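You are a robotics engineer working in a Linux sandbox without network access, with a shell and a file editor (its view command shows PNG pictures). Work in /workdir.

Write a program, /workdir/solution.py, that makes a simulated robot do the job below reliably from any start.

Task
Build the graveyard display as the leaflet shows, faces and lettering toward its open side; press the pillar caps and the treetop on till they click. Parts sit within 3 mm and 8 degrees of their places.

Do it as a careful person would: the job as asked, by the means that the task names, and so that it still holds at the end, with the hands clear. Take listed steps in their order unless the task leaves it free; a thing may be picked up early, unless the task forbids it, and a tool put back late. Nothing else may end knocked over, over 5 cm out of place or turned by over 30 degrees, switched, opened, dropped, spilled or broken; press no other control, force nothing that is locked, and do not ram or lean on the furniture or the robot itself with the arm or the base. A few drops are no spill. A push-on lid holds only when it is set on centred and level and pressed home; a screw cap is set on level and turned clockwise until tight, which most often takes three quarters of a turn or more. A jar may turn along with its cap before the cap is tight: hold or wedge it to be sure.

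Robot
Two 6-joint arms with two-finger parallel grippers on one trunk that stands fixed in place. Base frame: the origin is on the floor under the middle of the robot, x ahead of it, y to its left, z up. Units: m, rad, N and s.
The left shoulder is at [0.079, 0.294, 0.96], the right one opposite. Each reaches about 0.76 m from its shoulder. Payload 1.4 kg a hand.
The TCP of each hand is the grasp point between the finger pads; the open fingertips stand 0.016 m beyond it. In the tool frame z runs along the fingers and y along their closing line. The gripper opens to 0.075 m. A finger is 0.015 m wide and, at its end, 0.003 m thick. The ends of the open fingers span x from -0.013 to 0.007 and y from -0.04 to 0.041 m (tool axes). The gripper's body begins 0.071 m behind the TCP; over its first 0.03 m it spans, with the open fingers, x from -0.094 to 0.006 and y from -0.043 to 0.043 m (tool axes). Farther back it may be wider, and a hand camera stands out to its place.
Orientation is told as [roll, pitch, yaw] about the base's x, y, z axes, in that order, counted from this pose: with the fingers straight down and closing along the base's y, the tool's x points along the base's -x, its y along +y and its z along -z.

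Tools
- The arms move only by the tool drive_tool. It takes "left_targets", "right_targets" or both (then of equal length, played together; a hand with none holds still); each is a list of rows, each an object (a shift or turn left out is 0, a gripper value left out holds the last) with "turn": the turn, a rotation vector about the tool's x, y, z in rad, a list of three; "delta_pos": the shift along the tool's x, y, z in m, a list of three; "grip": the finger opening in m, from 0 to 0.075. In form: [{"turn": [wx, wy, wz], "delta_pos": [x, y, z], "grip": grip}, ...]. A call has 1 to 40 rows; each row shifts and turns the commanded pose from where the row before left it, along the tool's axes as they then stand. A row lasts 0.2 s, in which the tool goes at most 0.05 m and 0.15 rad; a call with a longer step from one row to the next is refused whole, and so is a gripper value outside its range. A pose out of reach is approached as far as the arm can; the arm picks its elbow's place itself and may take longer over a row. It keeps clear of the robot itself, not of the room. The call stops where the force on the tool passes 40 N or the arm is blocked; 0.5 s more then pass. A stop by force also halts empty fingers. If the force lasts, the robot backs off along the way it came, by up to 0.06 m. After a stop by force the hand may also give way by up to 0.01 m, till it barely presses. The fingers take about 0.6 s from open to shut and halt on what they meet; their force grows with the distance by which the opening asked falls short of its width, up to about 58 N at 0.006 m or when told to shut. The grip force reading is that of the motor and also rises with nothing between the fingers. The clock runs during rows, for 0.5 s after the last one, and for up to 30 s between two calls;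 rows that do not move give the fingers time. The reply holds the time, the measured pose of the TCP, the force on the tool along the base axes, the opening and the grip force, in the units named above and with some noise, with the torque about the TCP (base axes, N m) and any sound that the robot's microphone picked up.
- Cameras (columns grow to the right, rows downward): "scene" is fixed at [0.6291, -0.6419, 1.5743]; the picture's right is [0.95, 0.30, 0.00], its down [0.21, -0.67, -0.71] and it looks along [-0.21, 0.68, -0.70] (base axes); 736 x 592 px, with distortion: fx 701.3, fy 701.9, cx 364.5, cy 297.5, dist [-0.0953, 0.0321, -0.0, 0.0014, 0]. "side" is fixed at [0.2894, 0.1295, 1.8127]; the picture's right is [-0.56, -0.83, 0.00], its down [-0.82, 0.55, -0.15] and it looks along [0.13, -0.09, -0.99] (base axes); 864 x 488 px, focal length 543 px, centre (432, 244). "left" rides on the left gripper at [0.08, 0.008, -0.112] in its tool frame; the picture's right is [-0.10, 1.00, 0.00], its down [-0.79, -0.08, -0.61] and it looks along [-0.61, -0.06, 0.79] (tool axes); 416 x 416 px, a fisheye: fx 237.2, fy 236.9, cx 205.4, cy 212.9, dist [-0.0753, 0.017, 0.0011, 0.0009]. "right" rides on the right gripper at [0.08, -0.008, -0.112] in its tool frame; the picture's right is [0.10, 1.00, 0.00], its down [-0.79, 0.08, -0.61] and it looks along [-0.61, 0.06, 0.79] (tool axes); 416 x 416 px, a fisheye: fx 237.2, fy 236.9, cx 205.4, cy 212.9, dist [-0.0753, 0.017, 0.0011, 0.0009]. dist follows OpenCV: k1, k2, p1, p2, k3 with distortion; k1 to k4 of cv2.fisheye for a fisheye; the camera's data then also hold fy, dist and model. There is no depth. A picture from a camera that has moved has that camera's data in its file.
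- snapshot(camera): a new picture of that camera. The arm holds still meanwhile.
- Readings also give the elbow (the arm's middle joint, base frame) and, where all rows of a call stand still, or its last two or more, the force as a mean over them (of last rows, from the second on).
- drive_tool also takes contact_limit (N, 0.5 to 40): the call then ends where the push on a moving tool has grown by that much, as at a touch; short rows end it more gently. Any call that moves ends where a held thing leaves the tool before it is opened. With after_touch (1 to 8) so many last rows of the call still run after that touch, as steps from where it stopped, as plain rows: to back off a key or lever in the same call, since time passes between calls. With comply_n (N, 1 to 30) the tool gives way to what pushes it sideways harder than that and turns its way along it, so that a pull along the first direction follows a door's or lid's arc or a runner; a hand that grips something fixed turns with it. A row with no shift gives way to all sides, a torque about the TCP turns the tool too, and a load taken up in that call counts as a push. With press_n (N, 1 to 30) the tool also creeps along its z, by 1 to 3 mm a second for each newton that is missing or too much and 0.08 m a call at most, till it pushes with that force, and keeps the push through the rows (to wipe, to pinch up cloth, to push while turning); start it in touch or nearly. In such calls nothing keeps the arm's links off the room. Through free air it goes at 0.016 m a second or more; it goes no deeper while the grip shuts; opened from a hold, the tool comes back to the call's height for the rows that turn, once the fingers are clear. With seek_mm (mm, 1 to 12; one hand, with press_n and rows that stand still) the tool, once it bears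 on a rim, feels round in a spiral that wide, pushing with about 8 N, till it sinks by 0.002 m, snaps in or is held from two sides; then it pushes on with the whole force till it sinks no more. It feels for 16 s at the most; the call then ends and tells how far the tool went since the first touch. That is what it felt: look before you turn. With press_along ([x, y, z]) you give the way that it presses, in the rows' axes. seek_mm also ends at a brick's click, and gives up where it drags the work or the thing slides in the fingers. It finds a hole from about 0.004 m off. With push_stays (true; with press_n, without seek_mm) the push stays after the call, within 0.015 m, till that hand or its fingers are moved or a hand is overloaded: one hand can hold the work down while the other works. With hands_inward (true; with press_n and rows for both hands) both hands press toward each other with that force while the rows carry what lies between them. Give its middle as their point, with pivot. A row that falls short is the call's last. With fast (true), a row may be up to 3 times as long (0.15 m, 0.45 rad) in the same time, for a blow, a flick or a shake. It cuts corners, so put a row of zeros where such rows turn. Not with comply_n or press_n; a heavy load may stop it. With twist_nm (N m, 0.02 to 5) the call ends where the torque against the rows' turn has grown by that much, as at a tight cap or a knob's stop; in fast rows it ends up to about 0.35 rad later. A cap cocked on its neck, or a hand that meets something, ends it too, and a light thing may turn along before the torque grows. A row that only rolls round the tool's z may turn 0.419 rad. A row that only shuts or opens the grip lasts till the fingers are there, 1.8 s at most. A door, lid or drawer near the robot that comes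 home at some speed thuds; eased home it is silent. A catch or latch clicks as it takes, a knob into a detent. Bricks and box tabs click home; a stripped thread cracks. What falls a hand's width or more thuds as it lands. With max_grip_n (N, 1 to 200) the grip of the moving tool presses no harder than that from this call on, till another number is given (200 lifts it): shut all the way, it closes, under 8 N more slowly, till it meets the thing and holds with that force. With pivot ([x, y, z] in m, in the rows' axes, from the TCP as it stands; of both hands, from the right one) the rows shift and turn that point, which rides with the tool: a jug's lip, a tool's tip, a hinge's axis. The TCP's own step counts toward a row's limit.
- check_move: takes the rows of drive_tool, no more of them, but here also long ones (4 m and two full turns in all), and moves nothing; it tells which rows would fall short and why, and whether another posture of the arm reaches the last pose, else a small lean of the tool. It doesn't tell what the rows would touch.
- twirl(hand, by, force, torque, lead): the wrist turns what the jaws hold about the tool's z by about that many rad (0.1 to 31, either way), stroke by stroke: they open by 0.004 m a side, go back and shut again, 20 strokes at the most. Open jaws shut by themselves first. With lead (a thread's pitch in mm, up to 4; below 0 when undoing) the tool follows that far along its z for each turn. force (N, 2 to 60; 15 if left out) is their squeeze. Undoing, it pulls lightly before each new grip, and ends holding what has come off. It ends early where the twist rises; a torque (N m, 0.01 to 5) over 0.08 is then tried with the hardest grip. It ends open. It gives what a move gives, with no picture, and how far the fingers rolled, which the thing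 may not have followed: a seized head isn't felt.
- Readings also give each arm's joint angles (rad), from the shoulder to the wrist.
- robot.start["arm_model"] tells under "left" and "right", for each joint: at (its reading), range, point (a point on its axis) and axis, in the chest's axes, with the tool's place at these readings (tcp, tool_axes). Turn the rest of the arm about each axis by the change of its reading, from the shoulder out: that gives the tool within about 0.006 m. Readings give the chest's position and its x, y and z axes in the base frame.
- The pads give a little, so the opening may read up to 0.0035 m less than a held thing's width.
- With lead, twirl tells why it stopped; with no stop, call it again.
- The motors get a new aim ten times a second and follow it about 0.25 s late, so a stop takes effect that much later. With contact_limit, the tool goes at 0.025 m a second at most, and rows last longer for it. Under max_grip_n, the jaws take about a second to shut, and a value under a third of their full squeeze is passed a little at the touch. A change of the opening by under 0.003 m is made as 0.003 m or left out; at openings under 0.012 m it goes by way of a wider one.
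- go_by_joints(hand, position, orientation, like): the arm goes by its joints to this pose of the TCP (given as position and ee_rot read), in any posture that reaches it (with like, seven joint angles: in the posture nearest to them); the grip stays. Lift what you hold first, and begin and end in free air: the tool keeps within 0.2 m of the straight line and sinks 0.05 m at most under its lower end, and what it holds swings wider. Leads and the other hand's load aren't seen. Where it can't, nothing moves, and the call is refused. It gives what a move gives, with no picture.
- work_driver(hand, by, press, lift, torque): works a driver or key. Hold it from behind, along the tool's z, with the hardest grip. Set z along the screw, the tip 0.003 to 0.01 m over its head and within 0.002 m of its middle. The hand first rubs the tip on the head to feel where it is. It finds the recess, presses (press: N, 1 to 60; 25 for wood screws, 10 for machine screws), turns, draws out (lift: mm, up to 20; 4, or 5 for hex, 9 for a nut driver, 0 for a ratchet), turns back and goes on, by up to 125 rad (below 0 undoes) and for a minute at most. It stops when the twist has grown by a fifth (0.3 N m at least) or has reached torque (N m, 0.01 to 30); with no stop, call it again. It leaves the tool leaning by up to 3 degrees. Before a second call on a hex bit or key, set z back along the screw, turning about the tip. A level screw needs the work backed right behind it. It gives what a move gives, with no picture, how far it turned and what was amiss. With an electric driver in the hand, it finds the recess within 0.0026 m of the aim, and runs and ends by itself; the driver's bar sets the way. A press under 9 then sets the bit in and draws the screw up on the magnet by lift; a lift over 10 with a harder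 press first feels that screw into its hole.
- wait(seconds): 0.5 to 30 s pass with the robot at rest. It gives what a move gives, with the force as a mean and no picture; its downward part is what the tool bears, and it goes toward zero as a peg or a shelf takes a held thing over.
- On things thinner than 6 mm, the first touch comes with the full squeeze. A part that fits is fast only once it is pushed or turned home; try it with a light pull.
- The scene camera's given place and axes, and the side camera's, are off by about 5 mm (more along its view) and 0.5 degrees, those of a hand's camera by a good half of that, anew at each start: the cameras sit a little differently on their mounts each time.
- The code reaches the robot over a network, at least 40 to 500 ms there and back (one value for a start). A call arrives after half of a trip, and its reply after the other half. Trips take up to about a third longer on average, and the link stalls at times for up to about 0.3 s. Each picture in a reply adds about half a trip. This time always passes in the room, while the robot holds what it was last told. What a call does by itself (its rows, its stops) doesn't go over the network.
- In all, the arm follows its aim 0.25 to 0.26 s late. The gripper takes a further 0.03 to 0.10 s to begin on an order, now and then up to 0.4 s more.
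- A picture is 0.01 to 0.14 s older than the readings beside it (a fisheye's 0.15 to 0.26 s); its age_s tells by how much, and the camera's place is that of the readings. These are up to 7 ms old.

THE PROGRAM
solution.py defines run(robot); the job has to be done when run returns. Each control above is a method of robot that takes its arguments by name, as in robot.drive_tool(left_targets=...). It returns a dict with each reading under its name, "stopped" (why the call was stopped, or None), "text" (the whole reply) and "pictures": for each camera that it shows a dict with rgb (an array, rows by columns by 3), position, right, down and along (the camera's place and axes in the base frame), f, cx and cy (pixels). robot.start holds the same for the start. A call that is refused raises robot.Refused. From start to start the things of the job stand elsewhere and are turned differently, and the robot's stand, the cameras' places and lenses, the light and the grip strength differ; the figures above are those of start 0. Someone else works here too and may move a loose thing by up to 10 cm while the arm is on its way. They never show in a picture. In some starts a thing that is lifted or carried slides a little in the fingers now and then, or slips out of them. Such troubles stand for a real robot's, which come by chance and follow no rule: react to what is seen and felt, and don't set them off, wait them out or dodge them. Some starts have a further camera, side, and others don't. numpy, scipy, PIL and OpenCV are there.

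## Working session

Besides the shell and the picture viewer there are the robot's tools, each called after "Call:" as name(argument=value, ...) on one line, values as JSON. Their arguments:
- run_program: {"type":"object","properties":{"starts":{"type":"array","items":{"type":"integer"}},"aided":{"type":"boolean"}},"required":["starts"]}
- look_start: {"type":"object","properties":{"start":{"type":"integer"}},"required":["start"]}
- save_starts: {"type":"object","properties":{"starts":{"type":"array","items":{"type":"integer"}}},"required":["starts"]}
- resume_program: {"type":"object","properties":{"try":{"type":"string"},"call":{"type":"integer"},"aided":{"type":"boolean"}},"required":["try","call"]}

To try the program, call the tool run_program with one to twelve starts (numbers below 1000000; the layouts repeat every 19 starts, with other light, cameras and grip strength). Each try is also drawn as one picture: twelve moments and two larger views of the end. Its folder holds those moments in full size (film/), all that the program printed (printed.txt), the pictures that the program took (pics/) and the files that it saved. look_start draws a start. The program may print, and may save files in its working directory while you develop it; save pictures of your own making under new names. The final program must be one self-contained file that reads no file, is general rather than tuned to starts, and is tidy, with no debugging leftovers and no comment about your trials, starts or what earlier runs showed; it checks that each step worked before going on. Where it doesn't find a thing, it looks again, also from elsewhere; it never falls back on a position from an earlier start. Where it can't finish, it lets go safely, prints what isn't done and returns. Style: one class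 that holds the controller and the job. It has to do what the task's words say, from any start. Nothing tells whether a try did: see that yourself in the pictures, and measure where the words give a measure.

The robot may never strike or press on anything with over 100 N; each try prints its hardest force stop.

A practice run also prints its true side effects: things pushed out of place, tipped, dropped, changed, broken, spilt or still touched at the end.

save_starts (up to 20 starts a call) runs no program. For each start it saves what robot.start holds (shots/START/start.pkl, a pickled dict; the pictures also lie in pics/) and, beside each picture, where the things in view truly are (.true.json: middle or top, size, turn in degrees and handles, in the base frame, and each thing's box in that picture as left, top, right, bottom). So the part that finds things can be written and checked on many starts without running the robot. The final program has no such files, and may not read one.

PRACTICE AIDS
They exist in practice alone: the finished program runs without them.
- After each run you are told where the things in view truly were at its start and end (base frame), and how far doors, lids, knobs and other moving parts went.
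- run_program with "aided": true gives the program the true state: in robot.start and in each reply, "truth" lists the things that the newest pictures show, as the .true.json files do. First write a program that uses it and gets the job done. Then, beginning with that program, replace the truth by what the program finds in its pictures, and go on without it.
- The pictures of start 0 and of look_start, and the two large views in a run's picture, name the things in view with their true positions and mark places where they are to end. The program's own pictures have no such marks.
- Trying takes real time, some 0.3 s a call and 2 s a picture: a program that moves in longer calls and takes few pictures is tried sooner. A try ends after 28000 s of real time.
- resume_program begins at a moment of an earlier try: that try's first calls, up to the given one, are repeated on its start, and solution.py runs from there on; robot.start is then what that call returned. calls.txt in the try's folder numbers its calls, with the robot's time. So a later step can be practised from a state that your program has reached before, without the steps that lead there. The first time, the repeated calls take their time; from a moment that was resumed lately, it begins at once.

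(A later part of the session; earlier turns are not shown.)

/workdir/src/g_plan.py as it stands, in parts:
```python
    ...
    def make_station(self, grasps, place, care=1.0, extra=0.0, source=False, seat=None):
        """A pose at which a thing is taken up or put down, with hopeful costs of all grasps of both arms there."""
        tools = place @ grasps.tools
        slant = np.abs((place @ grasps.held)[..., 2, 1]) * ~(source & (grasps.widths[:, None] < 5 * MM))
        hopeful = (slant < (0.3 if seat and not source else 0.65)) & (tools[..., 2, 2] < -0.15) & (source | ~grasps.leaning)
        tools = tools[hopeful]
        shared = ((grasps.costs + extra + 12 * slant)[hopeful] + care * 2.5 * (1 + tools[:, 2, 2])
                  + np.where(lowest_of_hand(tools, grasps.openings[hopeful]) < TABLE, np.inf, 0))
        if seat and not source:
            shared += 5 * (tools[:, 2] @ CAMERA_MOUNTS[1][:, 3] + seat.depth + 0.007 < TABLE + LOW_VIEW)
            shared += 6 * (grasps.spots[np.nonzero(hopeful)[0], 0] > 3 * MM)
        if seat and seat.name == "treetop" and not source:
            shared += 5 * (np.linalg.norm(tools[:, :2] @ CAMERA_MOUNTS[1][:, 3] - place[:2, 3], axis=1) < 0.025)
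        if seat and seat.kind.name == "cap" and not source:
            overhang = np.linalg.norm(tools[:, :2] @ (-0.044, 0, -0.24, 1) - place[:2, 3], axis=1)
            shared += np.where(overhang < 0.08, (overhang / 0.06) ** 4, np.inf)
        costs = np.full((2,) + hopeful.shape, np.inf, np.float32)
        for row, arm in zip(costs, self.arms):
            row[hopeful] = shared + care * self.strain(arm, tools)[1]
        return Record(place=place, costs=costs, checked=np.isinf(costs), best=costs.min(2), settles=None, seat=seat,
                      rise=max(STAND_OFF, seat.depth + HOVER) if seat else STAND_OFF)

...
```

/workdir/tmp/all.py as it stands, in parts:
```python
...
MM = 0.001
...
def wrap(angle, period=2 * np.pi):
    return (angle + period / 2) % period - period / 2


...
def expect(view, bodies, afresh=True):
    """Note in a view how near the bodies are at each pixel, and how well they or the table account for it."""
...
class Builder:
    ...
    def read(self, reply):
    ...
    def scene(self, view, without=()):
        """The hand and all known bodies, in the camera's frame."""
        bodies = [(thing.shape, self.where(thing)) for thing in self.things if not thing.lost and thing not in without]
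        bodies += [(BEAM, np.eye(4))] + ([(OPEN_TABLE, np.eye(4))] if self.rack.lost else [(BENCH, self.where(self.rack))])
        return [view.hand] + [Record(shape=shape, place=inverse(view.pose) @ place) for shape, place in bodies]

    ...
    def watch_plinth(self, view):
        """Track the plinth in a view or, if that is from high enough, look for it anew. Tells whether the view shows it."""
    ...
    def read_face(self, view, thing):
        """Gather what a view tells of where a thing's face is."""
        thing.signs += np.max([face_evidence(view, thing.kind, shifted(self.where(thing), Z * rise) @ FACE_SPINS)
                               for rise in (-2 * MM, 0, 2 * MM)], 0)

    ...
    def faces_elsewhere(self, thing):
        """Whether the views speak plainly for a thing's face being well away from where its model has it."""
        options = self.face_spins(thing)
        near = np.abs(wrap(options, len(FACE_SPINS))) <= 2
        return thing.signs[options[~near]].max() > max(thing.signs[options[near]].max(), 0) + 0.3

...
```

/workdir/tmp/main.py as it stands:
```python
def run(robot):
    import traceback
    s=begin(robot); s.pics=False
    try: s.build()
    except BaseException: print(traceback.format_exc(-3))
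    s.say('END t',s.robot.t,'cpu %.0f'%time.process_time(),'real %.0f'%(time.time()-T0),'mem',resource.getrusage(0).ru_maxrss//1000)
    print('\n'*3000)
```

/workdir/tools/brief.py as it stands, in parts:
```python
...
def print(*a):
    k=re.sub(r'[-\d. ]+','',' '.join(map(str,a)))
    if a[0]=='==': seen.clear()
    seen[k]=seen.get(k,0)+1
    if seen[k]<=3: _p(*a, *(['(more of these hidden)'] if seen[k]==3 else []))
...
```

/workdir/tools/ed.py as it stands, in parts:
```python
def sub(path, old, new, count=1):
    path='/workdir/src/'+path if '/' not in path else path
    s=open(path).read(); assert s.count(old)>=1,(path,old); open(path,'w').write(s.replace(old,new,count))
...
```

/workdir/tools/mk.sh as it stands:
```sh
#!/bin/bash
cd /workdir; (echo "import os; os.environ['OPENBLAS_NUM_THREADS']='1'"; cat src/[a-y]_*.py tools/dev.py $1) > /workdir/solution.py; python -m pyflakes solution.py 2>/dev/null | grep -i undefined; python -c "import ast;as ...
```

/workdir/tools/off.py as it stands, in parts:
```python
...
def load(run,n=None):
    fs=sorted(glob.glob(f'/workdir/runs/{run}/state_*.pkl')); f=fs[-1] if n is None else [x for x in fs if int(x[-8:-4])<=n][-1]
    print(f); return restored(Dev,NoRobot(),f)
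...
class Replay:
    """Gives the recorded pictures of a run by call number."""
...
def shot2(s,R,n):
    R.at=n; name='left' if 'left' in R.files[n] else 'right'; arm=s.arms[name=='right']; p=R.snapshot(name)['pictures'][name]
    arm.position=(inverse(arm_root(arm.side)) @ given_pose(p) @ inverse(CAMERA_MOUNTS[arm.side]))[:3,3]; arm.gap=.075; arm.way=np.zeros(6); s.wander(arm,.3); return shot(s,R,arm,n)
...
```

```bash
cd /workdir && PYTHONPATH=tools python - <<'E'
from ed import *
sub('src/g_plan.py','''            shared += 6 * (grasps.spots[np.nonzero(hopeful)[0], 0] > 3 * MM)
''','')
E
cat > tmp/t302.py <<'E'
exec(open('/workdir/tools/off.py').read())
import io,contextlib
os.chdir('/workdir/tmp')
for run in sys.argv[1:]:
    L=[l.split() for l in open(f'/workdir/runs/{run}/printed.txt')]
    groups=[]; cur=set()
    for w in L:
        if len(w)>2 and w[1]=='opinion': cur.add(int(w[0]))
        elif len(w)>2 and w[1]=='PLACED' and cur: groups.append(sorted(cur)); cur=set()
    R=Replay(run); out=[]
    for ns in groups:
        with contextlib.redirect_stdout(io.StringIO()):
            s=load(run,ns[0]-1); s.pics=False
            ms=[t for t in s.seated.values() if t.kind.face]
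            for t in ms: t.signs[:]=0
            for n in ns:
                v=shot2(s,R,n); s.watch_plinth(v); expect(v,s.scene(v))
                for t in ms: s.read_face(v,t)
        out.append(' '.join('%s %d:%.1f/%.1f%s'%(t.kind.name[0],wrap(5*t.signs.argmax(),360),t.signs.max(),t.signs[0],' ELSEWHERE'*bool(s.faces_elsewhere(t))) for t in ms))
    print(run,' | '.join(out),flush=True)
E
(python tmp/t302.py 064_start254 064_start292 064_start273 064_start243 064_start242 064_start241 064_start238 064_start230 > tmp/o1.txt 2>&1 & python tmp/t302.py 058_start21{0,1,2,3,4,5,7,9} > tmp/o2.txt 2>&1; wait; cat tmp/o1.txt tmp/o2.txt | cut -c1-250)
```

```text
064_start254 h 20:0.0/-0.3 g 30:1.5/-0.5 ELSEWHERE | h 10:0.7/0.5 g 30:1.7/-0.7 ELSEWHERE | h 20:0.0/-0.2 g 30:2.0/-0.7 ELSEWHERE | h 15:0.2/-0.3 g 30:1.4/-0.9 ELSEWHERE
064_start292  | h 5:0.1/-0.0 g 5:0.6/0.2 | h 25:0.0/-0.3 g 5:1.0/0.9 | h 20:0.0/-0.0 g 0:0.9/0.9
064_start273 h 20:0.0/-0.3 g -5:0.1/0.1 | h 20:0.0/-0.8 g 0:0.3/0.3 | h 25:0.0/-0.6 g 0:0.5/0.5
064_start243 h 15:0.0/-0.4 g -5:0.5/0.1 | h 10:0.0/-0.0 g 5:0.0/0.0 | h 0:0.0/0.0 g 5:0.0/0.0
064_start242 h 10:0.3/0.1 g 5:0.6/0.4 | h 5:0.6/0.5 g 0:0.9/0.9 | h 5:0.6/0.5 g 0:1.1/1.1
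064_start241 h 5:0.9/0.9 g 5:1.3/1.1 | h 0:0.6/0.6 g 0:0.6/0.6 | h 10:1.2/0.8 g 0:0.8/0.8
064_start238 h 0:0.1/0.1 g -5:0.5/0.5 | h 0:0.1/0.1 g 0:1.5/1.5 | h 0:0.6/0.6 g 0:1.0/1.0
064_start230 h 20:0.0/-0.4 g 5:0.9/0.9 | h 0:0.6/0.6 g 0:1.8/1.8 | h 0:0.6/0.6 g 0:1.5/1.5
058_start210 h 25:0.0/-0.4 g -5:1.0/1.0 | h 5:0.3/0.3 g 0:1.2/1.2 | h 10:0.4/0.2 g 0:1.2/1.2
058_start211 h 10:0.6/0.1 g 0:1.4/1.4 | h 10:0.2/-0.1 g 0:1.3/1.3 | h 15:0.3/-0.1 g 0:1.5/1.5 | h 10:0.4/0.3 g 5:1.2/0.9
058_start212 h 25:0.0/-0.5 g 5:0.9/0.8 | h 0:0.4/0.4 g 0:1.3/1.3 | h 5:0.6/0.4 g 0:1.1/1.1
058_start213 h 25:0.0/-0.3 g 5:1.5/1.4 | h 0:0.8/0.8 g 0:1.5/1.5 | h 0:0.0/0.0 g 0:1.9/1.9
058_start214 h 0:0.3/0.3 g 0:1.0/1.0 | h 5:0.3/0.3 g 0:1.2/1.2 | h 0:0.1/0.1 g 0:1.4/1.4 | h 0:0.6/0.6 g 0:2.0/2.0 | h 5:0.4/0.2 g 0:1.2/1.2
058_start215 h 0:0.6/0.6 g 0:1.0/1.0 | h 5:0.1/-0.0 g 0:0.3/0.3 | h 20:0.0/-0.5 g 5:0.5/0.5 | h 20:0.0/-0.3 g 0:0.5/0.5
058_start217 h 0:0.6/0.6 g 5:1.3/1.1 | h 5:0.1/-0.0 g 0:0.7/0.7 | h 0:0.3/0.3 g -5:1.3/1.1
058_start219 h 10:0.6/0.4 g 0:0.7/0.7 | h 25:0.0/-0.4 g 0:1.0/1.0 | h 20:0.0/-0.2 g 0:1.4/1.4
```

```bash
cd /workdir && grep -h END runs/064_*/printed.txt | cut -c1-80; tools/mk.sh tmp/main.py; rm -rf tmp/src_066; cp -r src tmp/src_066
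```

```text
620 END t 1284.7 cpu 130 real 1470 mem 245
702 END t 1776.4 cpu 165 real 1602 mem 248
961 END t 2206.3 cpu 272 real 2207 mem 246
1197 END t 2735.4 cpu 234 real 2423 mem 248
604 END t 1370.0 cpu 155 real 1569 mem 245
666 END t 1577.0 cpu 124 real 1673 mem 247
814 END t 1680.4 cpu 144 real 1746 mem 247
877 END t 1867.5 cpu 179 real 1928 mem 248
895 END t 2126.5 cpu 175 real 2118 mem 247
935 END t 2073.5 cpu 186 real 2151 mem 255
```

Call:
run_program(starts=[300,301,302,303,304,305,306,307,308,309,310,311])

```text
start 300: the program ran to its end; ended at 1315 s after 640 calls; force stops 0; side effects: none; picture: runs/066_start300/film.png
truly, at the start (base frame, m): display plinth middle [0.605, -0.022, 0.753], turned 82.0 degrees; stone pillar middle [0.531, 0.159, 0.772], turned 28.0 degrees; stone pillar middle [0.485, 0.028, 0.772], turned -173.0 degrees; stone pillar middle [0.484, 0.118, 0.772], turned -16.0 degrees; stone pillar middle [0.458, 0.188, 0.772], turned -152.0 degrees; fence panel middle [0.685, 0.155, 0.766], turned -90.0 degrees; fence panel middle [0.647, 0.155, 0.766], turned -90.0 degrees; fence panel middle [0.609, 0.155, 0.766], turned -90.0 degrees; headstone middle [0.443, -0.177, 0.767], turned 121.0 degrees; stone cross middle [0.65, -0.241, 0.773], turned -90.0 degrees; tree trunk middle [0.65, -0.295, 0.78], turned -90.0 degrees; moss mound middle [0.554, -0.244, 0.753], turned 33.0 degrees; orange model pumpkin middle [0.461, -0.039, 0.755], turned -43.0 degrees; yellow model pumpkin middle [0.694, -0.209, 0.752], turned 82.0 degrees; model ghost middle [0.448, -0.104, 0.76], turned -173.0 degrees; tiny doll middle [0.46, -0.274, 0.762], turned -44.0 degrees
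truly, at the end (base frame, m): display plinth middle [0.496, -0.003, 0.753], turned 82.0 degrees; stone pillar middle [0.573, 0.055, 0.776], turned 82.0 degrees; stone pillar middle [0.555, -0.08, 0.776], turned 172.0 degrees; stone pillar middle [0.438, 0.073, 0.776], turned -8.0 degrees; stone pillar middle [0.42, -0.062, 0.776], turned 172.0 degrees; fence panel middle [0.505, 0.064, 0.778], turned -8.0 degrees; fence panel middle [0.487, -0.071, 0.778], turned -8.0 degrees; fence panel middle [0.429, 0.006, 0.778], turned -98.0 degrees; headstone middle [0.459, 0.005, 0.771], turned 83.0 degrees; stone cross middle [0.464, 0.044, 0.773], turned -98.0 degrees; tree trunk middle [0.456, -0.035, 0.779], turned -27.0 degrees; moss mound middle [0.492, 0.001, 0.757], turned 82.0 degrees; orange model pumpkin middle [0.508, 0.037, 0.771], turned 5.0 degrees; yellow model pumpkin middle [0.533, -0.045, 0.768], turned 79.0 degrees; model ghost middle [0.493, -0.041, 0.776], turned 78.0 degrees; tiny doll middle [0.546, -0.004, 0.778], turned 81.0 degrees

start 301: the program ran to its end; ended at 1181 s after 598 calls; force stops 0; side effects: none; picture: runs/066_start301/film.png
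truly, at the start (base frame, m): display plinth middle [0.546, 0.081, 0.753], turned -92.0 degrees; stone pillar middle [0.662, 0.352, 0.772], turned 143.0 degrees; stone pillar middle [0.357, 0.262, 0.772], turned -5.0 degrees; stone pillar middle [0.418, 0.228, 0.772], turned 111.0 degrees; stone pillar middle [0.448, 0.307, 0.772], turned 26.0 degrees; fence panel middle [0.585, 0.255, 0.766], turned -90.0 degrees; fence panel middle [0.547, 0.255, 0.766], turned -90.0 degrees; fence panel middle [0.509, 0.255, 0.766], turned -90.0 degrees; headstone middle [0.481, -0.067, 0.767], turned 153.0 degrees; stone cross middle [0.55, -0.141, 0.773], turned -90.0 degrees; tree trunk middle [0.55, -0.195, 0.78], turned -90.0 degrees; moss mound middle [0.363, 0.001, 0.753], turned 126.0 degrees; orange model pumpkin middle [0.439, -0.196, 0.755], turned -5.0 degrees; yellow model pumpkin middle [0.613, -0.16, 0.752], turned 120.0 degrees; model ghost middle [0.471, -0.113, 0.76], turned -153.0 degrees; tiny doll middle [0.368, -0.14, 0.762], turned -112.0 degrees
truly, at the end (base frame, m): display plinth middle [0.413, 0.097, 0.753], turned -90.0 degrees; stone pillar middle [0.345, 0.029, 0.776], turned 90.0 degrees; stone pillar middle [0.482, 0.165, 0.776], turned 0.0 degrees; stone pillar middle [0.481, 0.029, 0.776], turned 90.0 degrees; stone pillar middle [0.345, 0.165, 0.776], turned 0.0 degrees; fence panel middle [0.413, 0.029, 0.778], turned 0.0 degrees; fence panel middle [0.413, 0.165, 0.778], turned 0.0 degrees; fence panel middle [0.481, 0.097, 0.778], turned -90.0 degrees; headstone middle [0.452, 0.094, 0.771], turned -90.0 degrees; stone cross middle [0.451, 0.056, 0.773], turned -90.0 degrees; tree trunk middle [0.45, 0.133, 0.779], turned -43.0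 degrees; moss mound middle [0.417, 0.093, 0.757], turned 90.0 degrees; orange model pumpkin middle [0.407, 0.057, 0.771], turned 46.0 degrees; yellow model pumpkin middle [0.372, 0.134, 0.768], turned 170.0 degrees; model ghost middle [0.412, 0.136, 0.776], turned -88.0 degrees; tiny doll middle [0.364, 0.091, 0.778], turned -90.0 degrees

start 302: the program ran to its end; ended at 1416 s after 676 calls; force stops 0; side effects: none; picture: runs/066_start302/film.png
truly, at the start (base frame, m): display plinth middle [0.567, 0.113, 0.753], turned -90.0 degrees; stone pillar middle [0.413, 0.227, 0.772], turned -149.0 degrees; stone pillar middle [0.507, 0.285, 0.772], turned -49.0 degrees; stone pillar middle [0.499, -0.02, 0.772], turned 74.0 degrees; stone pillar middle [0.503, 0.348, 0.772], turned -59.0 degrees; fence panel middle [0.635, 0.305, 0.766], turned -90.0 degrees; fence panel middle [0.597, 0.305, 0.766], turned -90.0 degrees; fence panel middle [0.559, 0.305, 0.766], turned -90.0 degrees; headstone middle [0.485, 0.231, 0.767], turned -91.0 degrees; stone cross middle [0.6, -0.091, 0.773], turned -90.0 degrees; tree trunk middle [0.6, -0.145, 0.78], turned -90.0 degrees; moss mound middle [0.447, 0.149, 0.753], turned -76.0 degrees; orange model pumpkin middle [0.386, -0.088, 0.755], turned 97.0 degrees; yellow model pumpkin middle [0.378, -0.159, 0.752], turned -115.0 degrees; model ghost middle [0.64, -0.183, 0.76], turned -165.0 degrees; tiny doll middle [0.645, -0.011, 0.762], turned -144.0 degrees
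truly, at the end (base frame, m): display plinth middle [0.449, 0.117, 0.753], turned -89.0 degrees; stone pillar middle [0.516, 0.186, 0.776], turned -180.0 degrees; stone pillar middle [0.38, 0.184, 0.776], turned 1.0 degrees; stone pillar middle [0.382, 0.048, 0.776], turned 1.0 degrees; stone pillar middle [0.518, 0.05, 0.776], turned -89.0 degrees; fence panel middle [0.45, 0.049, 0.778], turned 1.0 degrees; fence panel middle [0.447, 0.185, 0.778], turned 1.0 degrees; fence panel middle [0.516, 0.118, 0.778], turned 91.0 degrees; headstone middle [0.487, 0.114, 0.771], turned -89.0 degrees; stone cross middle [0.487, 0.076, 0.773], turned -88.0 degrees; tree trunk middle [0.484, 0.154, 0.779], turned -57.0 degrees; moss mound middle [0.452, 0.114, 0.757], turned -89.0 degrees; orange model pumpkin middle [0.444, 0.075, 0.771], turned 129.0 degrees; yellow model pumpkin middle [0.406, 0.153, 0.768], turned -50.0 degrees; model ghost middle [0.447, 0.155, 0.776], turned -88.0 degrees; tiny doll middle [0.401, 0.11, 0.778], turned -85.0 degrees

start 303: the program ran to its end; ended at 1303 s after 629 calls; force stops 0; side effects: none; picture: runs/066_start303/film.png
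truly, at the start (base frame, m): display plinth middle [0.532, 0.053, 0.753], turned -88.0 degrees; stone pillar middle [0.433, 0.291, 0.772], turned -168.0 degrees; stone pillar middle [0.696, 0.331, 0.772], turned -170.0 degrees; stone pillar middle [0.329, 0.241, 0.772], turned 118.0 degrees; stone pillar middle [0.42, 0.243, 0.772], turned 129.0 degrees; fence panel middle [0.585, 0.255, 0.766], turned -90.0 degrees; fence panel middle [0.547, 0.255, 0.766], turned -90.0 degrees; fence panel middle [0.509, 0.255, 0.766], turned -90.0 degrees; headstone middle [0.39, -0.119, 0.767], turned 172.0 degrees; stone cross middle [0.55, -0.141, 0.773], turned -90.0 degrees; tree trunk middle [0.55, -0.195, 0.78], turned -90.0 degrees; moss mound middle [0.377, -0.012, 0.753], turned -31.0 degrees; orange model pumpkin middle [0.436, -0.174, 0.755], turned 153.0 degrees; yellow model pumpkin middle [0.334, -0.124, 0.752], turned 95.0 degrees; model ghost middle [0.449, 0.19, 0.76], turned -137.0 degrees; tiny doll middle [0.594, -0.071, 0.762], turned -107.0 degrees
truly, at the end (base frame, m): display plinth middle [0.439, 0.057, 0.753], turned -87.0 degrees; stone pillar middle [0.367, 0.122, 0.776], turned -177.0 degrees; stone pillar middle [0.375, -0.014, 0.776], turned 93.0 degrees; stone pillar middle [0.503, 0.129, 0.776], turned -177.0 degrees; stone pillar middle [0.51, -0.007, 0.776], turned 93.0 degrees; fence panel middle [0.443, -0.01, 0.778], turned 3.0 degrees; fence panel middle [0.434, 0.125, 0.778], turned 3.0 degrees; fence panel middle [0.507, 0.062, 0.778], turned -87.0 degrees; headstone middle [0.477, 0.056, 0.771], turned -86.0 degrees; stone cross middle [0.479, 0.018, 0.773], turned -87.0 degrees; tree trunk middle [0.473, 0.095, 0.779], turned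 -62.0 degrees; moss mound middle [0.442, 0.054, 0.757], turned 93.0 degrees; orange model pumpkin middle [0.435, 0.016, 0.771], turned 137.0 degrees; yellow model pumpkin middle [0.394, 0.091, 0.768], turned -66.0 degrees; model ghost middle [0.435, 0.095, 0.776], turned -85.0 degrees; tiny doll middle [0.39, 0.049, 0.778], turned -85.0 degrees

start 304: the program ran to its end; ended at 1292 s after 649 calls; force stops 0; side effects: none; picture: runs/066_start304/film.png
truly, at the start (base frame, m): display plinth middle [0.567, 0.063, 0.753], turned -90.0 degrees; stone pillar middle [0.355, 0.227, 0.772], turned 8.0 degrees; stone pillar middle [0.445, 0.305, 0.772], turned 159.0 degrees; stone pillar middle [0.509, 0.186, 0.772], turned 110.0 degrees; stone pillar middle [0.401, 0.273, 0.772], turned 6.0 degrees; fence panel middle [0.635, 0.255, 0.766], turned -90.0 degrees; fence panel middle [0.597, 0.255, 0.766], turned -90.0 degrees; fence panel middle [0.559, 0.255, 0.766], turned -90.0 degrees; headstone middle [0.524, -0.148, 0.767], turned -7.0 degrees; stone cross middle [0.6, -0.141, 0.773], turned -90.0 degrees; tree trunk middle [0.6, -0.195, 0.78], turned -90.0 degrees; moss mound middle [0.517, -0.09, 0.753], turned -38.0 degrees; orange model pumpkin middle [0.456, -0.201, 0.755], turned -29.0 degrees; yellow model pumpkin middle [0.404, 0.213, 0.752], turned -120.0 degrees; model ghost middle [0.388, -0.084, 0.76], turned -57.0 degrees; tiny doll middle [0.715, -0.146, 0.762], turned -45.0 degrees
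truly, at the end (base frame, m): display plinth middle [0.441, 0.031, 0.753], turned -87.0 degrees; stone pillar middle [0.369, 0.096, 0.776], turned 3.0 degrees; stone pillar middle [0.512, -0.034, 0.776], turned -177.0 degrees; stone pillar middle [0.376, -0.041, 0.776], turned 3.0 degrees; stone pillar middle [0.506, 0.102, 0.776], turned 3.0 degrees; fence panel middle [0.444, -0.037, 0.778], turned 3.0 degrees; fence panel middle [0.437, 0.099, 0.778], turned 3.0 degrees; fence panel middle [0.508, 0.034, 0.778], turned -88.0 degrees; headstone middle [0.479, 0.029, 0.771], turned -88.0 degrees; stone cross middle [0.48, -0.009, 0.773], turned -87.0 degrees; tree trunk middle [0.475, 0.068, 0.779], turned -63.0 degrees; moss mound middle [0.445, 0.027, 0.757], turned 92.0 degrees; orange model pumpkin middle [0.437, -0.01, 0.771], turned 19.0 degrees; yellow model pumpkin middle [0.397, 0.065, 0.768], turned -113.0 degrees; model ghost middle [0.437, 0.069, 0.776], turned -83.0 degrees; tiny doll middle [0.392, 0.022, 0.778], turned -88.0 degrees

start 305: the program ran to its end; ended at 1578 s after 462 calls; force stops 0; side effects: none; picture: runs/066_start305/film.png
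truly, at the start (base frame, m): display plinth middle [0.456, 0.021, 0.753], turned -91.0 degrees; stone pillar middle [0.563, 0.245, 0.772], turned 86.0 degrees; stone pillar middle [0.279, 0.262, 0.772], turned -115.0 degrees; stone pillar middle [0.284, 0.193, 0.772], turned 37.0 degrees; stone pillar middle [0.339, 0.22, 0.772], turned 169.0 degrees; fence panel middle [0.535, 0.205, 0.766], turned -90.0 degrees; fence panel middle [0.497, 0.205, 0.766], turned -90.0 degrees; fence panel middle [0.459, 0.205, 0.766], turned -90.0 degrees; headstone middle [0.567, -0.131, 0.767], turned 146.0 degrees; stone cross middle [0.5, -0.191, 0.773], turned -90.0 degrees; tree trunk middle [0.5, -0.245, 0.78], turned -90.0 degrees; moss mound middle [0.275, -0.075, 0.753], turned -167.0 degrees; orange model pumpkin middle [0.354, -0.195, 0.755], turned -104.0 degrees; yellow model pumpkin middle [0.636, -0.271, 0.752], turned 127.0 degrees; model ghost middle [0.391, -0.1, 0.76], turned 51.0 degrees; tiny doll middle [0.3, -0.212, 0.762], turned 9.0 degrees
truly, at the end (base frame, m): display plinth middle [0.458, 0.021, 0.753], turned -91.0 degrees; stone pillar middle [0.563, 0.245, 0.772], turned 86.0 degrees; stone pillar middle [0.279, 0.262, 0.772], turned -115.0 degrees; stone pillar middle [0.284, 0.193, 0.772], turned 37.0 degrees; stone pillar middle [0.339, 0.22, 0.772], turned 169.0 degrees; fence panel middle [0.535, 0.205, 0.766], turned -90.0 degrees; fence panel middle [0.497, 0.205, 0.766], turned -90.0 degrees; fence panel middle [0.459, 0.205, 0.766], turned -90.0 degrees; headstone middle [0.496, -0.088, 0.745], turned -78.0 degrees; stone cross middle [0.496, -0.022, 0.773], turned -91.0 degrees; tree trunk middle [0.5, -0.245, 0.78], turned -90.0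 degrees; moss mound middle [0.462, 0.017, 0.757], turned -91.0 degrees; orange model pumpkin middle [0.451, -0.02, 0.771], turned -59.0 degrees; yellow model pumpkin middle [0.417, 0.058, 0.768], turned 178.0 degrees; model ghost middle [0.391, -0.1, 0.76], turned 51.0 degrees; tiny doll middle [0.3, -0.212, 0.762], turned 9.0 degrees

start 306: the program ran to its end; ended at 1396 s after 611 calls; force stops 0; side effects: none; picture: runs/066_start306/film.png
truly, at the start (base frame, m): display plinth middle [0.498, 0.115, 0.753], turned -92.0 degrees; stone pillar middle [0.278, 0.394, 0.772], turned 77.0 degrees; stone pillar middle [0.293, 0.256, 0.772], turned 135.0 degrees; stone pillar middle [0.368, 0.201, 0.772], turned -70.0 degrees; stone pillar middle [0.356, 0.293, 0.772], turned 171.0 degrees; fence panel middle [0.535, 0.305, 0.766], turned -90.0 degrees; fence panel middle [0.497, 0.305, 0.766], turned -90.0 degrees; fence panel middle [0.459, 0.305, 0.766], turned -90.0 degrees; headstone middle [0.546, -0.015, 0.745], turned -30.0 degrees; stone cross middle [0.5, -0.091, 0.773], turned -90.0 degrees; tree trunk middle [0.5, -0.145, 0.78], turned -90.0 degrees; moss mound middle [0.307, 0.011, 0.753], turned -82.0 degrees; orange model pumpkin middle [0.304, 0.173, 0.755], turned -43.0 degrees; yellow model pumpkin middle [0.308, 0.062, 0.752], turned -43.0 degrees; model ghost middle [0.361, 0.032, 0.76], turned 139.0 degrees; tiny doll middle [0.287, -0.097, 0.762], turned 135.0 degrees
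truly, at the end (base frame, m): display plinth middle [0.498, 0.115, 0.753], turned -92.0 degrees; stone pillar middle [0.432, 0.185, 0.776], turned -92.0 degrees; stone pillar middle [0.427, 0.049, 0.776], turned -2.0 degrees; stone pillar middle [0.568, 0.181, 0.776], turned -2.0 degrees; stone pillar middle [0.564, 0.044, 0.776], turned 88.0 degrees; fence panel middle [0.496, 0.047, 0.778], turned 178.0 degrees; fence panel middle [0.566, 0.112, 0.778], turned -92.0 degrees; fence panel middle [0.5, 0.183, 0.778], turned -2.0 degrees; headstone middle [0.535, 0.109, 0.771], turned -92.0 degrees; stone cross middle [0.535, 0.071, 0.773], turned -92.0 degrees; tree trunk middle [0.535, 0.149, 0.779], turned -70.0 degrees; moss mound middle [0.501, 0.111, 0.757], turned -92.0 degrees; orange model pumpkin middle [0.49, 0.074, 0.771], turned -89.0 degrees; yellow model pumpkin middle [0.457, 0.152, 0.768], turned -56.0 degrees; model ghost middle [0.496, 0.153, 0.776], turned -95.0 degrees; tiny doll middle [0.449, 0.111, 0.778], turned -92.0 degrees

start 307: the program ran to its end; ended at 1277 s after 590 calls; force stops 0; side effects: none; picture: runs/066_start307/film.png
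truly, at the start (base frame, m): display plinth middle [0.494, 0.046, 0.753], turned -89.0 degrees; stone pillar middle [0.405, 0.186, 0.772], turned -5.0 degrees; stone pillar middle [0.285, 0.21, 0.772], turned -171.0 degrees; stone pillar middle [0.321, 0.288, 0.772], turned -166.0 degrees; stone pillar middle [0.267, 0.292, 0.772], turned 152.0 degrees; fence panel middle [0.535, 0.255, 0.766], turned -90.0 degrees; fence panel middle [0.497, 0.255, 0.766], turned -90.0 degrees; fence panel middle [0.459, 0.255, 0.766], turned -90.0 degrees; headstone middle [0.425, -0.131, 0.767], turned 92.0 degrees; stone cross middle [0.5, -0.141, 0.773], turned -90.0 degrees; tree trunk middle [0.5, -0.195, 0.78], turned -90.0 degrees; moss mound middle [0.274, -0.113, 0.753], turned -52.0 degrees; orange model pumpkin middle [0.325, -0.113, 0.755], turned -89.0 degrees; yellow model pumpkin middle [0.403, -0.198, 0.752], turned -156.0 degrees; model ghost middle [0.368, -0.076, 0.76], turned -90.0 degrees; tiny doll middle [0.572, -0.122, 0.762], turned -49.0 degrees
truly, at the end (base frame, m): display plinth middle [0.494, 0.046, 0.753], turned -89.0 degrees; stone pillar middle [0.561, 0.115, 0.776], turned 1.0 degrees; stone pillar middle [0.563, -0.021, 0.776], turned 91.0 degrees; stone pillar middle [0.425, 0.113, 0.776], turned -179.0 degrees; stone pillar middle [0.427, -0.023, 0.776], turned -179.0 degrees; fence panel middle [0.495, -0.023, 0.778], turned 1.0 degrees; fence panel middle [0.494, 0.113, 0.778], turned 1.0 degrees; fence panel middle [0.563, 0.046, 0.778], turned -89.0 degrees; headstone middle [0.532, 0.043, 0.771], turned -89.0 degrees; stone cross middle [0.533, 0.005, 0.773], turned -89.0 degrees; tree trunk middle [0.529, 0.082, 0.779], turned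 -70.0 degrees; moss mound middle [0.498, 0.041, 0.757], turned 90.0 degrees; orange model pumpkin middle [0.489, 0.004, 0.771], turned 100.0 degrees; yellow model pumpkin middle [0.452, 0.082, 0.768], turned -125.0 degrees; model ghost middle [0.492, 0.084, 0.776], turned -89.0 degrees; tiny doll middle [0.445, 0.039, 0.778], turned -89.0 degrees

start 308: the program ran to its end; ended at 1229 s after 602 calls; force stops 0; side effects: none; picture: runs/066_start308/film.png
truly, at the start (base frame, m): display plinth middle [0.52, 0.167, 0.753], turned -92.0 degrees; stone pillar middle [0.385, 0.191, 0.772], turned 154.0 degrees; stone pillar middle [0.327, 0.304, 0.772], turned -155.0 degrees; stone pillar middle [0.44, 0.357, 0.772], turned -11.0 degrees; stone pillar middle [0.617, 0.284, 0.772], turned -142.0 degrees; fence panel middle [0.585, 0.355, 0.766], turned -90.0 degrees; fence panel middle [0.547, 0.355, 0.766], turned -90.0 degrees; fence panel middle [0.509, 0.355, 0.766], turned -90.0 degrees; headstone middle [0.495, 0.009, 0.767], turned 91.0 degrees; stone cross middle [0.55, -0.041, 0.773], turned -90.0 degrees; tree trunk middle [0.55, -0.095, 0.78], turned -90.0 degrees; moss mound middle [0.433, -0.12, 0.753], turned -119.0 degrees; orange model pumpkin middle [0.369, -0.081, 0.755], turned 141.0 degrees; yellow model pumpkin middle [0.345, -0.002, 0.752], turned -145.0 degrees; model ghost middle [0.351, 0.15, 0.76], turned -175.0 degrees; tiny doll middle [0.591, 0.04, 0.762], turned -76.0 degrees
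truly, at the end (base frame, m): display plinth middle [0.48, 0.192, 0.753], turned -93.0 degrees; stone pillar middle [0.415, 0.264, 0.776], turned -3.0 degrees; stone pillar middle [0.552, 0.257, 0.776], turned -93.0 degrees; stone pillar middle [0.545, 0.121, 0.776], turned -3.0 degrees; stone pillar middle [0.409, 0.127, 0.776], turned 177.0 degrees; fence panel middle [0.476, 0.124, 0.778], turned 177.0 degrees; fence panel middle [0.484, 0.26, 0.778], turned 177.0 degrees; fence panel middle [0.548, 0.188, 0.778], turned 87.0 degrees; headstone middle [0.518, 0.186, 0.771], turned -93.0 degrees; stone cross middle [0.516, 0.148, 0.773], turned -93.0 degrees; tree trunk middle [0.518, 0.226, 0.779], turned -75.0 degrees; moss mound middle [0.484, 0.188, 0.757], turned -93.0 degrees; orange model pumpkin middle [0.472, 0.151, 0.771], turned 4.0 degrees; yellow model pumpkin middle [0.44, 0.23, 0.768], turned 56.0 degrees; model ghost middle [0.481, 0.23, 0.776], turned -92.0 degrees; tiny doll middle [0.432, 0.188, 0.778], turned -90.0 degrees

start 309: the program ran to its end; ended at 3782 s after 1606 calls; force stops 0; side effects: yard gourd on the floor; picture: runs/066_start309/film.png
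truly, at the start (base frame, m): display plinth middle [0.589, 0.019, 0.753], turned -84.0 degrees; stone pillar middle [0.446, 0.264, 0.772], turned 17.0 degrees; stone pillar middle [0.463, 0.009, 0.772], turned -19.0 degrees; stone pillar middle [0.461, 0.156, 0.772], turned 29.0 degrees; stone pillar middle [0.429, 0.196, 0.772], turned -172.0 degrees; fence panel middle [0.635, 0.205, 0.766], turned -90.0 degrees; fence panel middle [0.597, 0.205, 0.766], turned -90.0 degrees; fence panel middle [0.559, 0.205, 0.766], turned -90.0 degrees; headstone middle [0.712, -0.264, 0.767], turned -148.0 degrees; stone cross middle [0.6, -0.191, 0.773], turned -90.0 degrees; tree trunk middle [0.6, -0.245, 0.78], turned -90.0 degrees; moss mound middle [0.458, -0.101, 0.753], turned 85.0 degrees; orange model pumpkin middle [0.39, -0.07, 0.755], turned 146.0 degrees; yellow model pumpkin middle [0.485, -0.268, 0.752], turned -168.0 degrees; model ghost middle [0.658, -0.222, 0.76], turned -119.0 degrees; tiny doll middle [0.655, -0.303, 0.762], turned -24.0 degrees
truly, at the end (base frame, m): display plinth middle [0.485, 0.032, 0.753], turned -76.0 degrees; stone pillar middle [0.568, -0.018, 0.776], turned 14.0 degrees; stone pillar middle [0.436, -0.05, 0.776], turned -76.0 degrees; stone pillar middle [0.401, 0.07, 0.788], turned -5.0 degrees; stone pillar middle [0.535, 0.115, 0.776], turned -166.0 degrees; fence panel middle [0.501, -0.034, 0.778], turned 14.0 degrees; fence panel middle [0.391, 0.177, 0.742], turned 87.0 degrees; fence panel middle [0.551, 0.048, 0.778], turned -76.0 degrees; headstone middle [0.43, 0.194, 0.768], turned -33.0 degrees; stone cross middle [0.532, 0.001, 0.773], turned -76.0 degrees; tree trunk middle [0.391, 0.251, 0.776], turned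 -9.0 degrees; moss mound middle [0.491, 0.029, 0.757], turned 104.0 degrees; orange model pumpkin middle [0.489, -0.009, 0.771], turned -13.0 degrees; yellow model pumpkin middle [0.334, 0.103, 0.01], turned -130.0 degrees; model ghost middle [0.49, 0.197, 0.76], turned 116.0 degrees; tiny doll middle [0.449, 0.265, 0.762], turned -3.0 degrees

start 310: the program ran to its end; ended at 1558 s after 682 calls; force stops 0; side effects: none; picture: runs/066_start310/film.png
truly, at the start (base frame, m): display plinth middle [0.574, 0.132, 0.753], turned -89.0 degrees; stone pillar middle [0.425, 0.283, 0.772], turned 27.0 degrees; stone pillar middle [0.457, 0.176, 0.772], turned 67.0 degrees; stone pillar middle [0.706, 0.357, 0.772], turned -50.0 degrees; stone pillar middle [0.458, 0.242, 0.772], turned -128.0 degrees; fence panel middle [0.635, 0.305, 0.766], turned -90.0 degrees; fence panel middle [0.597, 0.305, 0.766], turned -90.0 degrees; fence panel middle [0.559, 0.305, 0.766], turned -90.0 degrees; headstone middle [0.645, -0.223, 0.767], turned -15.0 degrees; stone cross middle [0.6, -0.091, 0.773], turned -90.0 degrees; tree trunk middle [0.6, -0.145, 0.78], turned -90.0 degrees; moss mound middle [0.649, -0.002, 0.753], turned -114.0 degrees; orange model pumpkin middle [0.52, 0.252, 0.755], turned 160.0 degrees; yellow model pumpkin middle [0.476, 0.337, 0.752], turned 94.0 degrees; model ghost middle [0.738, -0.182, 0.76], turned 156.0 degrees; tiny doll middle [0.449, 0.011, 0.762], turned -155.0 degrees
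truly, at the end (base frame, m): display plinth middle [0.441, 0.137, 0.753], turned -88.0 degrees; stone pillar middle [0.511, 0.071, 0.776], turned 2.0 degrees; stone pillar middle [0.37, 0.202, 0.776], turned 92.0 degrees; stone pillar middle [0.375, 0.067, 0.776], turned -178.0 degrees; stone pillar middle [0.506, 0.207, 0.776], turned -88.0 degrees; fence panel middle [0.444, 0.069, 0.778], turned -178.0 degrees; fence panel middle [0.439, 0.205, 0.778], turned -178.0 degrees; fence panel middle [0.508, 0.139, 0.778], turned 92.0 degrees; headstone middle [0.479, 0.134, 0.771], turned -87.0 degrees; stone cross middle [0.48, 0.097, 0.773], turned -88.0 degrees; tree trunk middle [0.475, 0.174, 0.779], turned -55.0 degrees; moss mound middle [0.445, 0.133, 0.757], turned -88.0 degrees; orange model pumpkin middle [0.436, 0.095, 0.771], turned 126.0 degrees; yellow model pumpkin middle [0.397, 0.171, 0.768], turned 70.0 degrees; model ghost middle [0.438, 0.174, 0.776], turned -89.0 degrees; tiny doll middle [0.392, 0.13, 0.778], turned -89.0 degrees

start 311: the program ran to its end; ended at 2104 s after 886 calls; force stops 0; side effects: none; picture: runs/066_start311/film.png
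truly, at the start (base frame, m): display plinth middle [0.609, 0.001, 0.753], turned -40.0 degrees; stone pillar middle [0.35, 0.056, 0.772], turned 129.0 degrees; stone pillar middle [0.537, 0.31, 0.772], turned -75.0 degrees; stone pillar middle [0.496, -0.08, 0.772], turned -39.0 degrees; stone pillar middle [0.377, 0.105, 0.772], turned 14.0 degrees; fence panel middle [0.516, 0.17, 0.766], turned -45.0 degrees; fence panel middle [0.489, 0.143, 0.766], turned -45.0 degrees; fence panel middle [0.462, 0.116, 0.766], turned -45.0 degrees; headstone middle [0.564, 0.166, 0.767], turned 111.0 degrees; stone cross middle [0.771, -0.135, 0.773], turned -45.0 degrees; tree trunk middle [0.81, -0.173, 0.78], turned -45.0 degrees; moss mound middle [0.427, -0.088, 0.753], turned -79.0 degrees; orange model pumpkin middle [0.559, -0.238, 0.755], turned 52.0 degrees; yellow model pumpkin middle [0.621, -0.224, 0.752], turned 99.0 degrees; model ghost middle [0.448, 0.022, 0.76], turned 160.0 degrees; tiny doll middle [0.581, -0.19, 0.762], turned 87.0 degrees
truly, at the end (base frame, m): display plinth middle [0.494, -0.09, 0.753], turned -40.0 degrees; stone pillar middle [0.59, -0.082, 0.776], turned 50.0 degrees; stone pillar middle [0.503, -0.186, 0.776], turned -130.0 degrees; stone pillar middle [0.486, 0.005, 0.776], turned 50.0 degrees; stone pillar middle [0.399, -0.099, 0.776], turned 50.0 degrees; fence panel middle [0.547, -0.133, 0.778], turned -130.0 degrees; fence panel middle [0.442, -0.048, 0.778], turned -130.0 degrees; fence panel middle [0.538, -0.039, 0.778], turned -40.0 degrees; headstone middle [0.522, -0.064, 0.771], turned -40.0 degrees; stone cross middle [0.551, -0.088, 0.773], turned -40.0 degrees; tree trunk middle [0.49, -0.04, 0.779],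 turned 9.0 degrees; moss mound middle [0.5, -0.09, 0.757], turned 140.0 degrees; orange model pumpkin middle [0.522, -0.121, 0.771], turned -86.0 degrees; yellow model pumpkin middle [0.44, -0.099, 0.768], turned 150.0 degrees; model ghost middle [0.464, -0.068, 0.776], turned -43.0 degrees; tiny doll middle [0.468, -0.131, 0.778], turned -39.0 degrees
```

```bash
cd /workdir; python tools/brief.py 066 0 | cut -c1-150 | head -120
```

```text
== 066_start300
419 PLAN t826 right fence [679.6 167.0] left cost 6.3 to right fence tilts 37 30 w4 z39 lean True
   431 ! stopped in row 5 (left hand): the arm was blocked; the commanded pose is now the measured one ['stopped in row 5 (left hand): the arm was blo
   The graveyard display is built. 
   640 END t 1314.5 cpu 101 real 1161 mem 247 plans 23
== 066_start301
   The graveyard display is built. 
   598 END t 1180.8 cpu 101 real 1074 mem 248 plans 24
== 066_start302
   306 GAP cap [431.6 270.9 740.0] -367/412 
   The graveyard display is built. 
   676 END t 1416.4 cpu 114 real 1216 mem 249 plans 25
== 066_start303
575 PLAN t1175 treetop [323.9 -205.6] right cost 8.5 to treetop tilts 28 60 w17 z6 lean False
   592 TROUBLE the treetop is not held as it should be 
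   1 628 PLACED back left pillar [1.2 -0.2 3.5 1.1 -1.6 -1.3] False 2 2
   The graveyard display is built. 
   629 END t 1303.2 cpu 103 real 1164 mem 258 plans 23
== 066_start304
59 PLAN t163 yellow pumpkin [407.3 212.4] left cost 1.6 to yellow pumpkin tilts 0 0 w23 z8 lean False
   61 TROUBLE the yellow pumpkin is not where it was 
   The graveyard display is built. 
   649 END t 1291.8 cpu 104 real 1132 mem 248 plans 24
== 066_start305
36 PLAN t132 yellow pumpkin [641.1 -282.9] right cost 4.7 to yellow pumpkin tilts 25 25 w23 z8 lean True
   45 TROUBLE no clear route 
140 PLAN t342 headstone [573.2 -139.9] right cost 1.4 to headstone tilts 30 30 w10 z42 lean False
   151 ! stopped in row 7 (right hand): the held thing left the tool; the commanded pose is now the measured one ['stopped in row 7 (right hand): the 
   152 TROUBLE the headstone has slipped out of the fingers 
   164 TROUBLE no way to move the headstone 
   174 TROUBLE no way to move the headstone 
   175 TROUBLE no way to move the headstone  (more of these hidden)
   Not done: headstone, doll, ghost, trunk, back left pillar, back right pillar, front left pillar, front right pillar, back fence, left fence, right 
   462 END t 1577.8 cpu 387 real 1290 mem 248 plans 6
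== 066_start306
36 PLAN t125 yellow pumpkin [306.8 67.0] left cost 1.6 to yellow pumpkin tilts 0 0 w23 z8 lean False
   38 TROUBLE the yellow pumpkin is not where it was 
   The graveyard display is built. 
   611 END t 1396.1 cpu 113 real 1192 mem 247 plans 24
== 066_start307
473 PLAN t1028 front left cap [453.4 359.6] left cost 1.2 to front left cap tilts 0 0 w23 z7 lean False
   479 TROUBLE the fingers do not get to the cap 
481 PLAN t1047 front left cap [452.9 361.2] left cost 1.4 to front left cap tilts 10 10 w23 z7 lean False
   486 TROUBLE the fingers do not get to the cap 
   The graveyard display is built. 
   590 END t 1276.8 cpu 119 real 1137 mem 246 plans 24
== 066_start308
   1 250 PLACED ghost [-0.1 -0.4 -0.1 -0.3 -0.1 5.4] False 4 4
   The graveyard display is built. 
   602 END t 1228.7 cpu 114 real 1107 mem 249 plans 23
== 066_start309
   214 GAP trunk [604.5 -236.5 744.0] -176/191 
214 PLAN t490 headstone [716.3 -254.4] right cost 5.6 to headstone tilts 47 48 w10 z42 lean True
   294 TROUBLE the headstone does not go in 
779 PLAN t1620 treetop [412.9 -159.6] left cost 5.8 to treetop tilts 37 48 w17 z6 lean False
   857 TROUBLE the treetop does not go in 
872 PLAN t1813 treetop [436.8 190.6] left cost 5.6 to treetop tilts 36 48 w17 z4 lean False
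   953 TROUBLE the treetop does not go in 
   15 962 PLACED doll [-0.0 0.4 0.1 0.9 0.8 9.3] False 4 4
990 PLAN t2043 treetop [439.0 190.0] left cost 5.5 to treetop tilts 33 51 w17 z6 lean False (more of these hidden)
   1069 TROUBLE the treetop does not go in  (more of these hidden)
   13 1078 PLACED doll [0.1 0.2 -0.5 0.5 0.5 10.4] False 4 4
   1113 TROUBLE the plinth is not where it was 
   1118 TROUBLE the plinth is not where it was 
   1141 TROUBLE the plinth is not where it was  (more of these hidden)
   1148 TROUBLE there is no room for the hand 
   1 1178 PLACED treetop [0.0 0.0 3.0 0.0 0.0 165.2] False
   1181 GAP yellow pumpkin [422.2 -29.4 756.7] -353/519 
   1183 GAP yellow pumpkin [425.2 -30.4 756.7] -407/576 
   1183 GAP cross [490.0 61.7 742.5] -580/874 
   1189 GAP yellow pumpkin [423.7 -28.2 756.7] -476/696  (more of these hidden)
   1189 GAP treetop [411.8 49.3 808.4] -640/1005 
   1 1189 PLACED left fence [-1.0 0.0 0.2 0.0 -0.0 -0.0] False 1 4
   1 1189 PLACED headstone [-4.1 1.7 -1.1 0.4 3.4 -0.4] False 4 4
1213 PLAN t2602 aside orange pumpkin [452.9 -22.1] right cost 0.8 to [394.4 -147.5] tilts 0 0 w30 z11 lean False
   1218 TROUBLE the fingers do not get to the orange pumpkin 
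1219 PLAN t2622 aside orange pumpkin [453.4 -22.7] right cost 0.9 to [394.4 -147.5] tilts 0 0 w30 z11 lean False
   1224 TROUBLE the fingers do not get to the orange pumpkin 
1232 PLAN t2654 aside orange pumpkin [453.4 -22.0] right cost 1.1 to [394.3 -147.5] tilts 10 10 w30 z11 lean False (more of these hidden)
   1238 TROUBLE the fingers do not get to the orange pumpkin  (more of these hidden)
   1282 GAP doll [406.3 6.3 756.0] -658/948 
   1303 TROUBLE there is no room for the hand 
   1306 GAP cross [491.3 29.1 756.0] -788/1136 
   1306 GAP trunk [481.7 61.2 756.0] -418/646 
   1389 TROUBLE the orange pumpkin is not where it was 
   1398 GAP cross [512.4 36.2 756.0] -362/524  (more of these hidden)
1470 PLAN t3311 aside treetop [433.7 74.9] right cost 10.7 to [445.0 -210.4] tilts 50 50 w17 z6 lean False
   1473 TROUBLE the treetop is not where it was 
1491 PLAN t3375 aside treetop [456.4 97.0] left cost 15.2 to [406.8 -107.8] tilts 16 14 w17 z6 lean True
   1505 ! None ['heard: thud, thud'] 
1513 PLAN t3438 yellow pumpkin [437.9 62.1] right cost 11.4 to [400.0 -148.1] tilts 10 10 w23 z8 lean False
   1516 TROUBLE the yellow pumpkin is not where it was 
   1521 GAP fence [465.0 98.2 756.2] -1282/1552 
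   1523 GAP fence [467.3 106.2 756.2] -1510/2172 
   1525 GAP fence [467.6 105.5 756.0] -1892/2757  (more of these hidden)
   0 1605 PLACED front right pillar [-0.3 -0.6 -4.3 1.6 0.5 2.8] False 4 4
   0 1605 PLACED front left pillar [5.0 -0.2 -1.8 6.7 0.3 -8.4] False 3 3
   0 1605 PLACED back left pillar [-0.3 0.6 0.6 1.6 -2.3 -10.4] False 1 1
   1605 TROUBLE no yellow pumpkin is to be found 
   1605 TROUBLE no yellow pumpkin is to be found 
   1605 TROUBLE no yellow pumpkin is to be found  (more of these hidden)
   Not done: yellow pumpkin, headstone, doll, ghost, trunk, treetop. 
   1606 END t 3781.8 cpu 334 real 3182 mem 245 plans 63
== 066_start310
   The graveyard display is built. 
   682 END t 1558.0 cpu 111 real 1286 mem 247 plans 28
== 066_start311
169 PLAN t419 cross [778.1 -140.3] right cost 7.0 to cross tilts 70 68 w12 z54 lean False
   240 TROUBLE the cross does not go in 
247 PLAN t565 cross [384.2 86.0] left cost 12.6 to cross tilts 4 37 w8 z51 lean True
   250 TROUBLE the cross is not where it was 
   1 615 PLACED slot 1 [-157.0 175.9 0.0 0.0 0.0 -5.2] False
   1 624 PLACED left fence [0.4 -1.8 2.8 -2.6 0.0 0.0] False 4 4
   1 885 PLACED back right pillar [1.5 0.4 -5.5 -1.0 1.6 -2.4] False 2 2
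   The graveyard display is built. 
   886 END t 2103.4 cpu 171 real 1808 mem 260 plans 34
```

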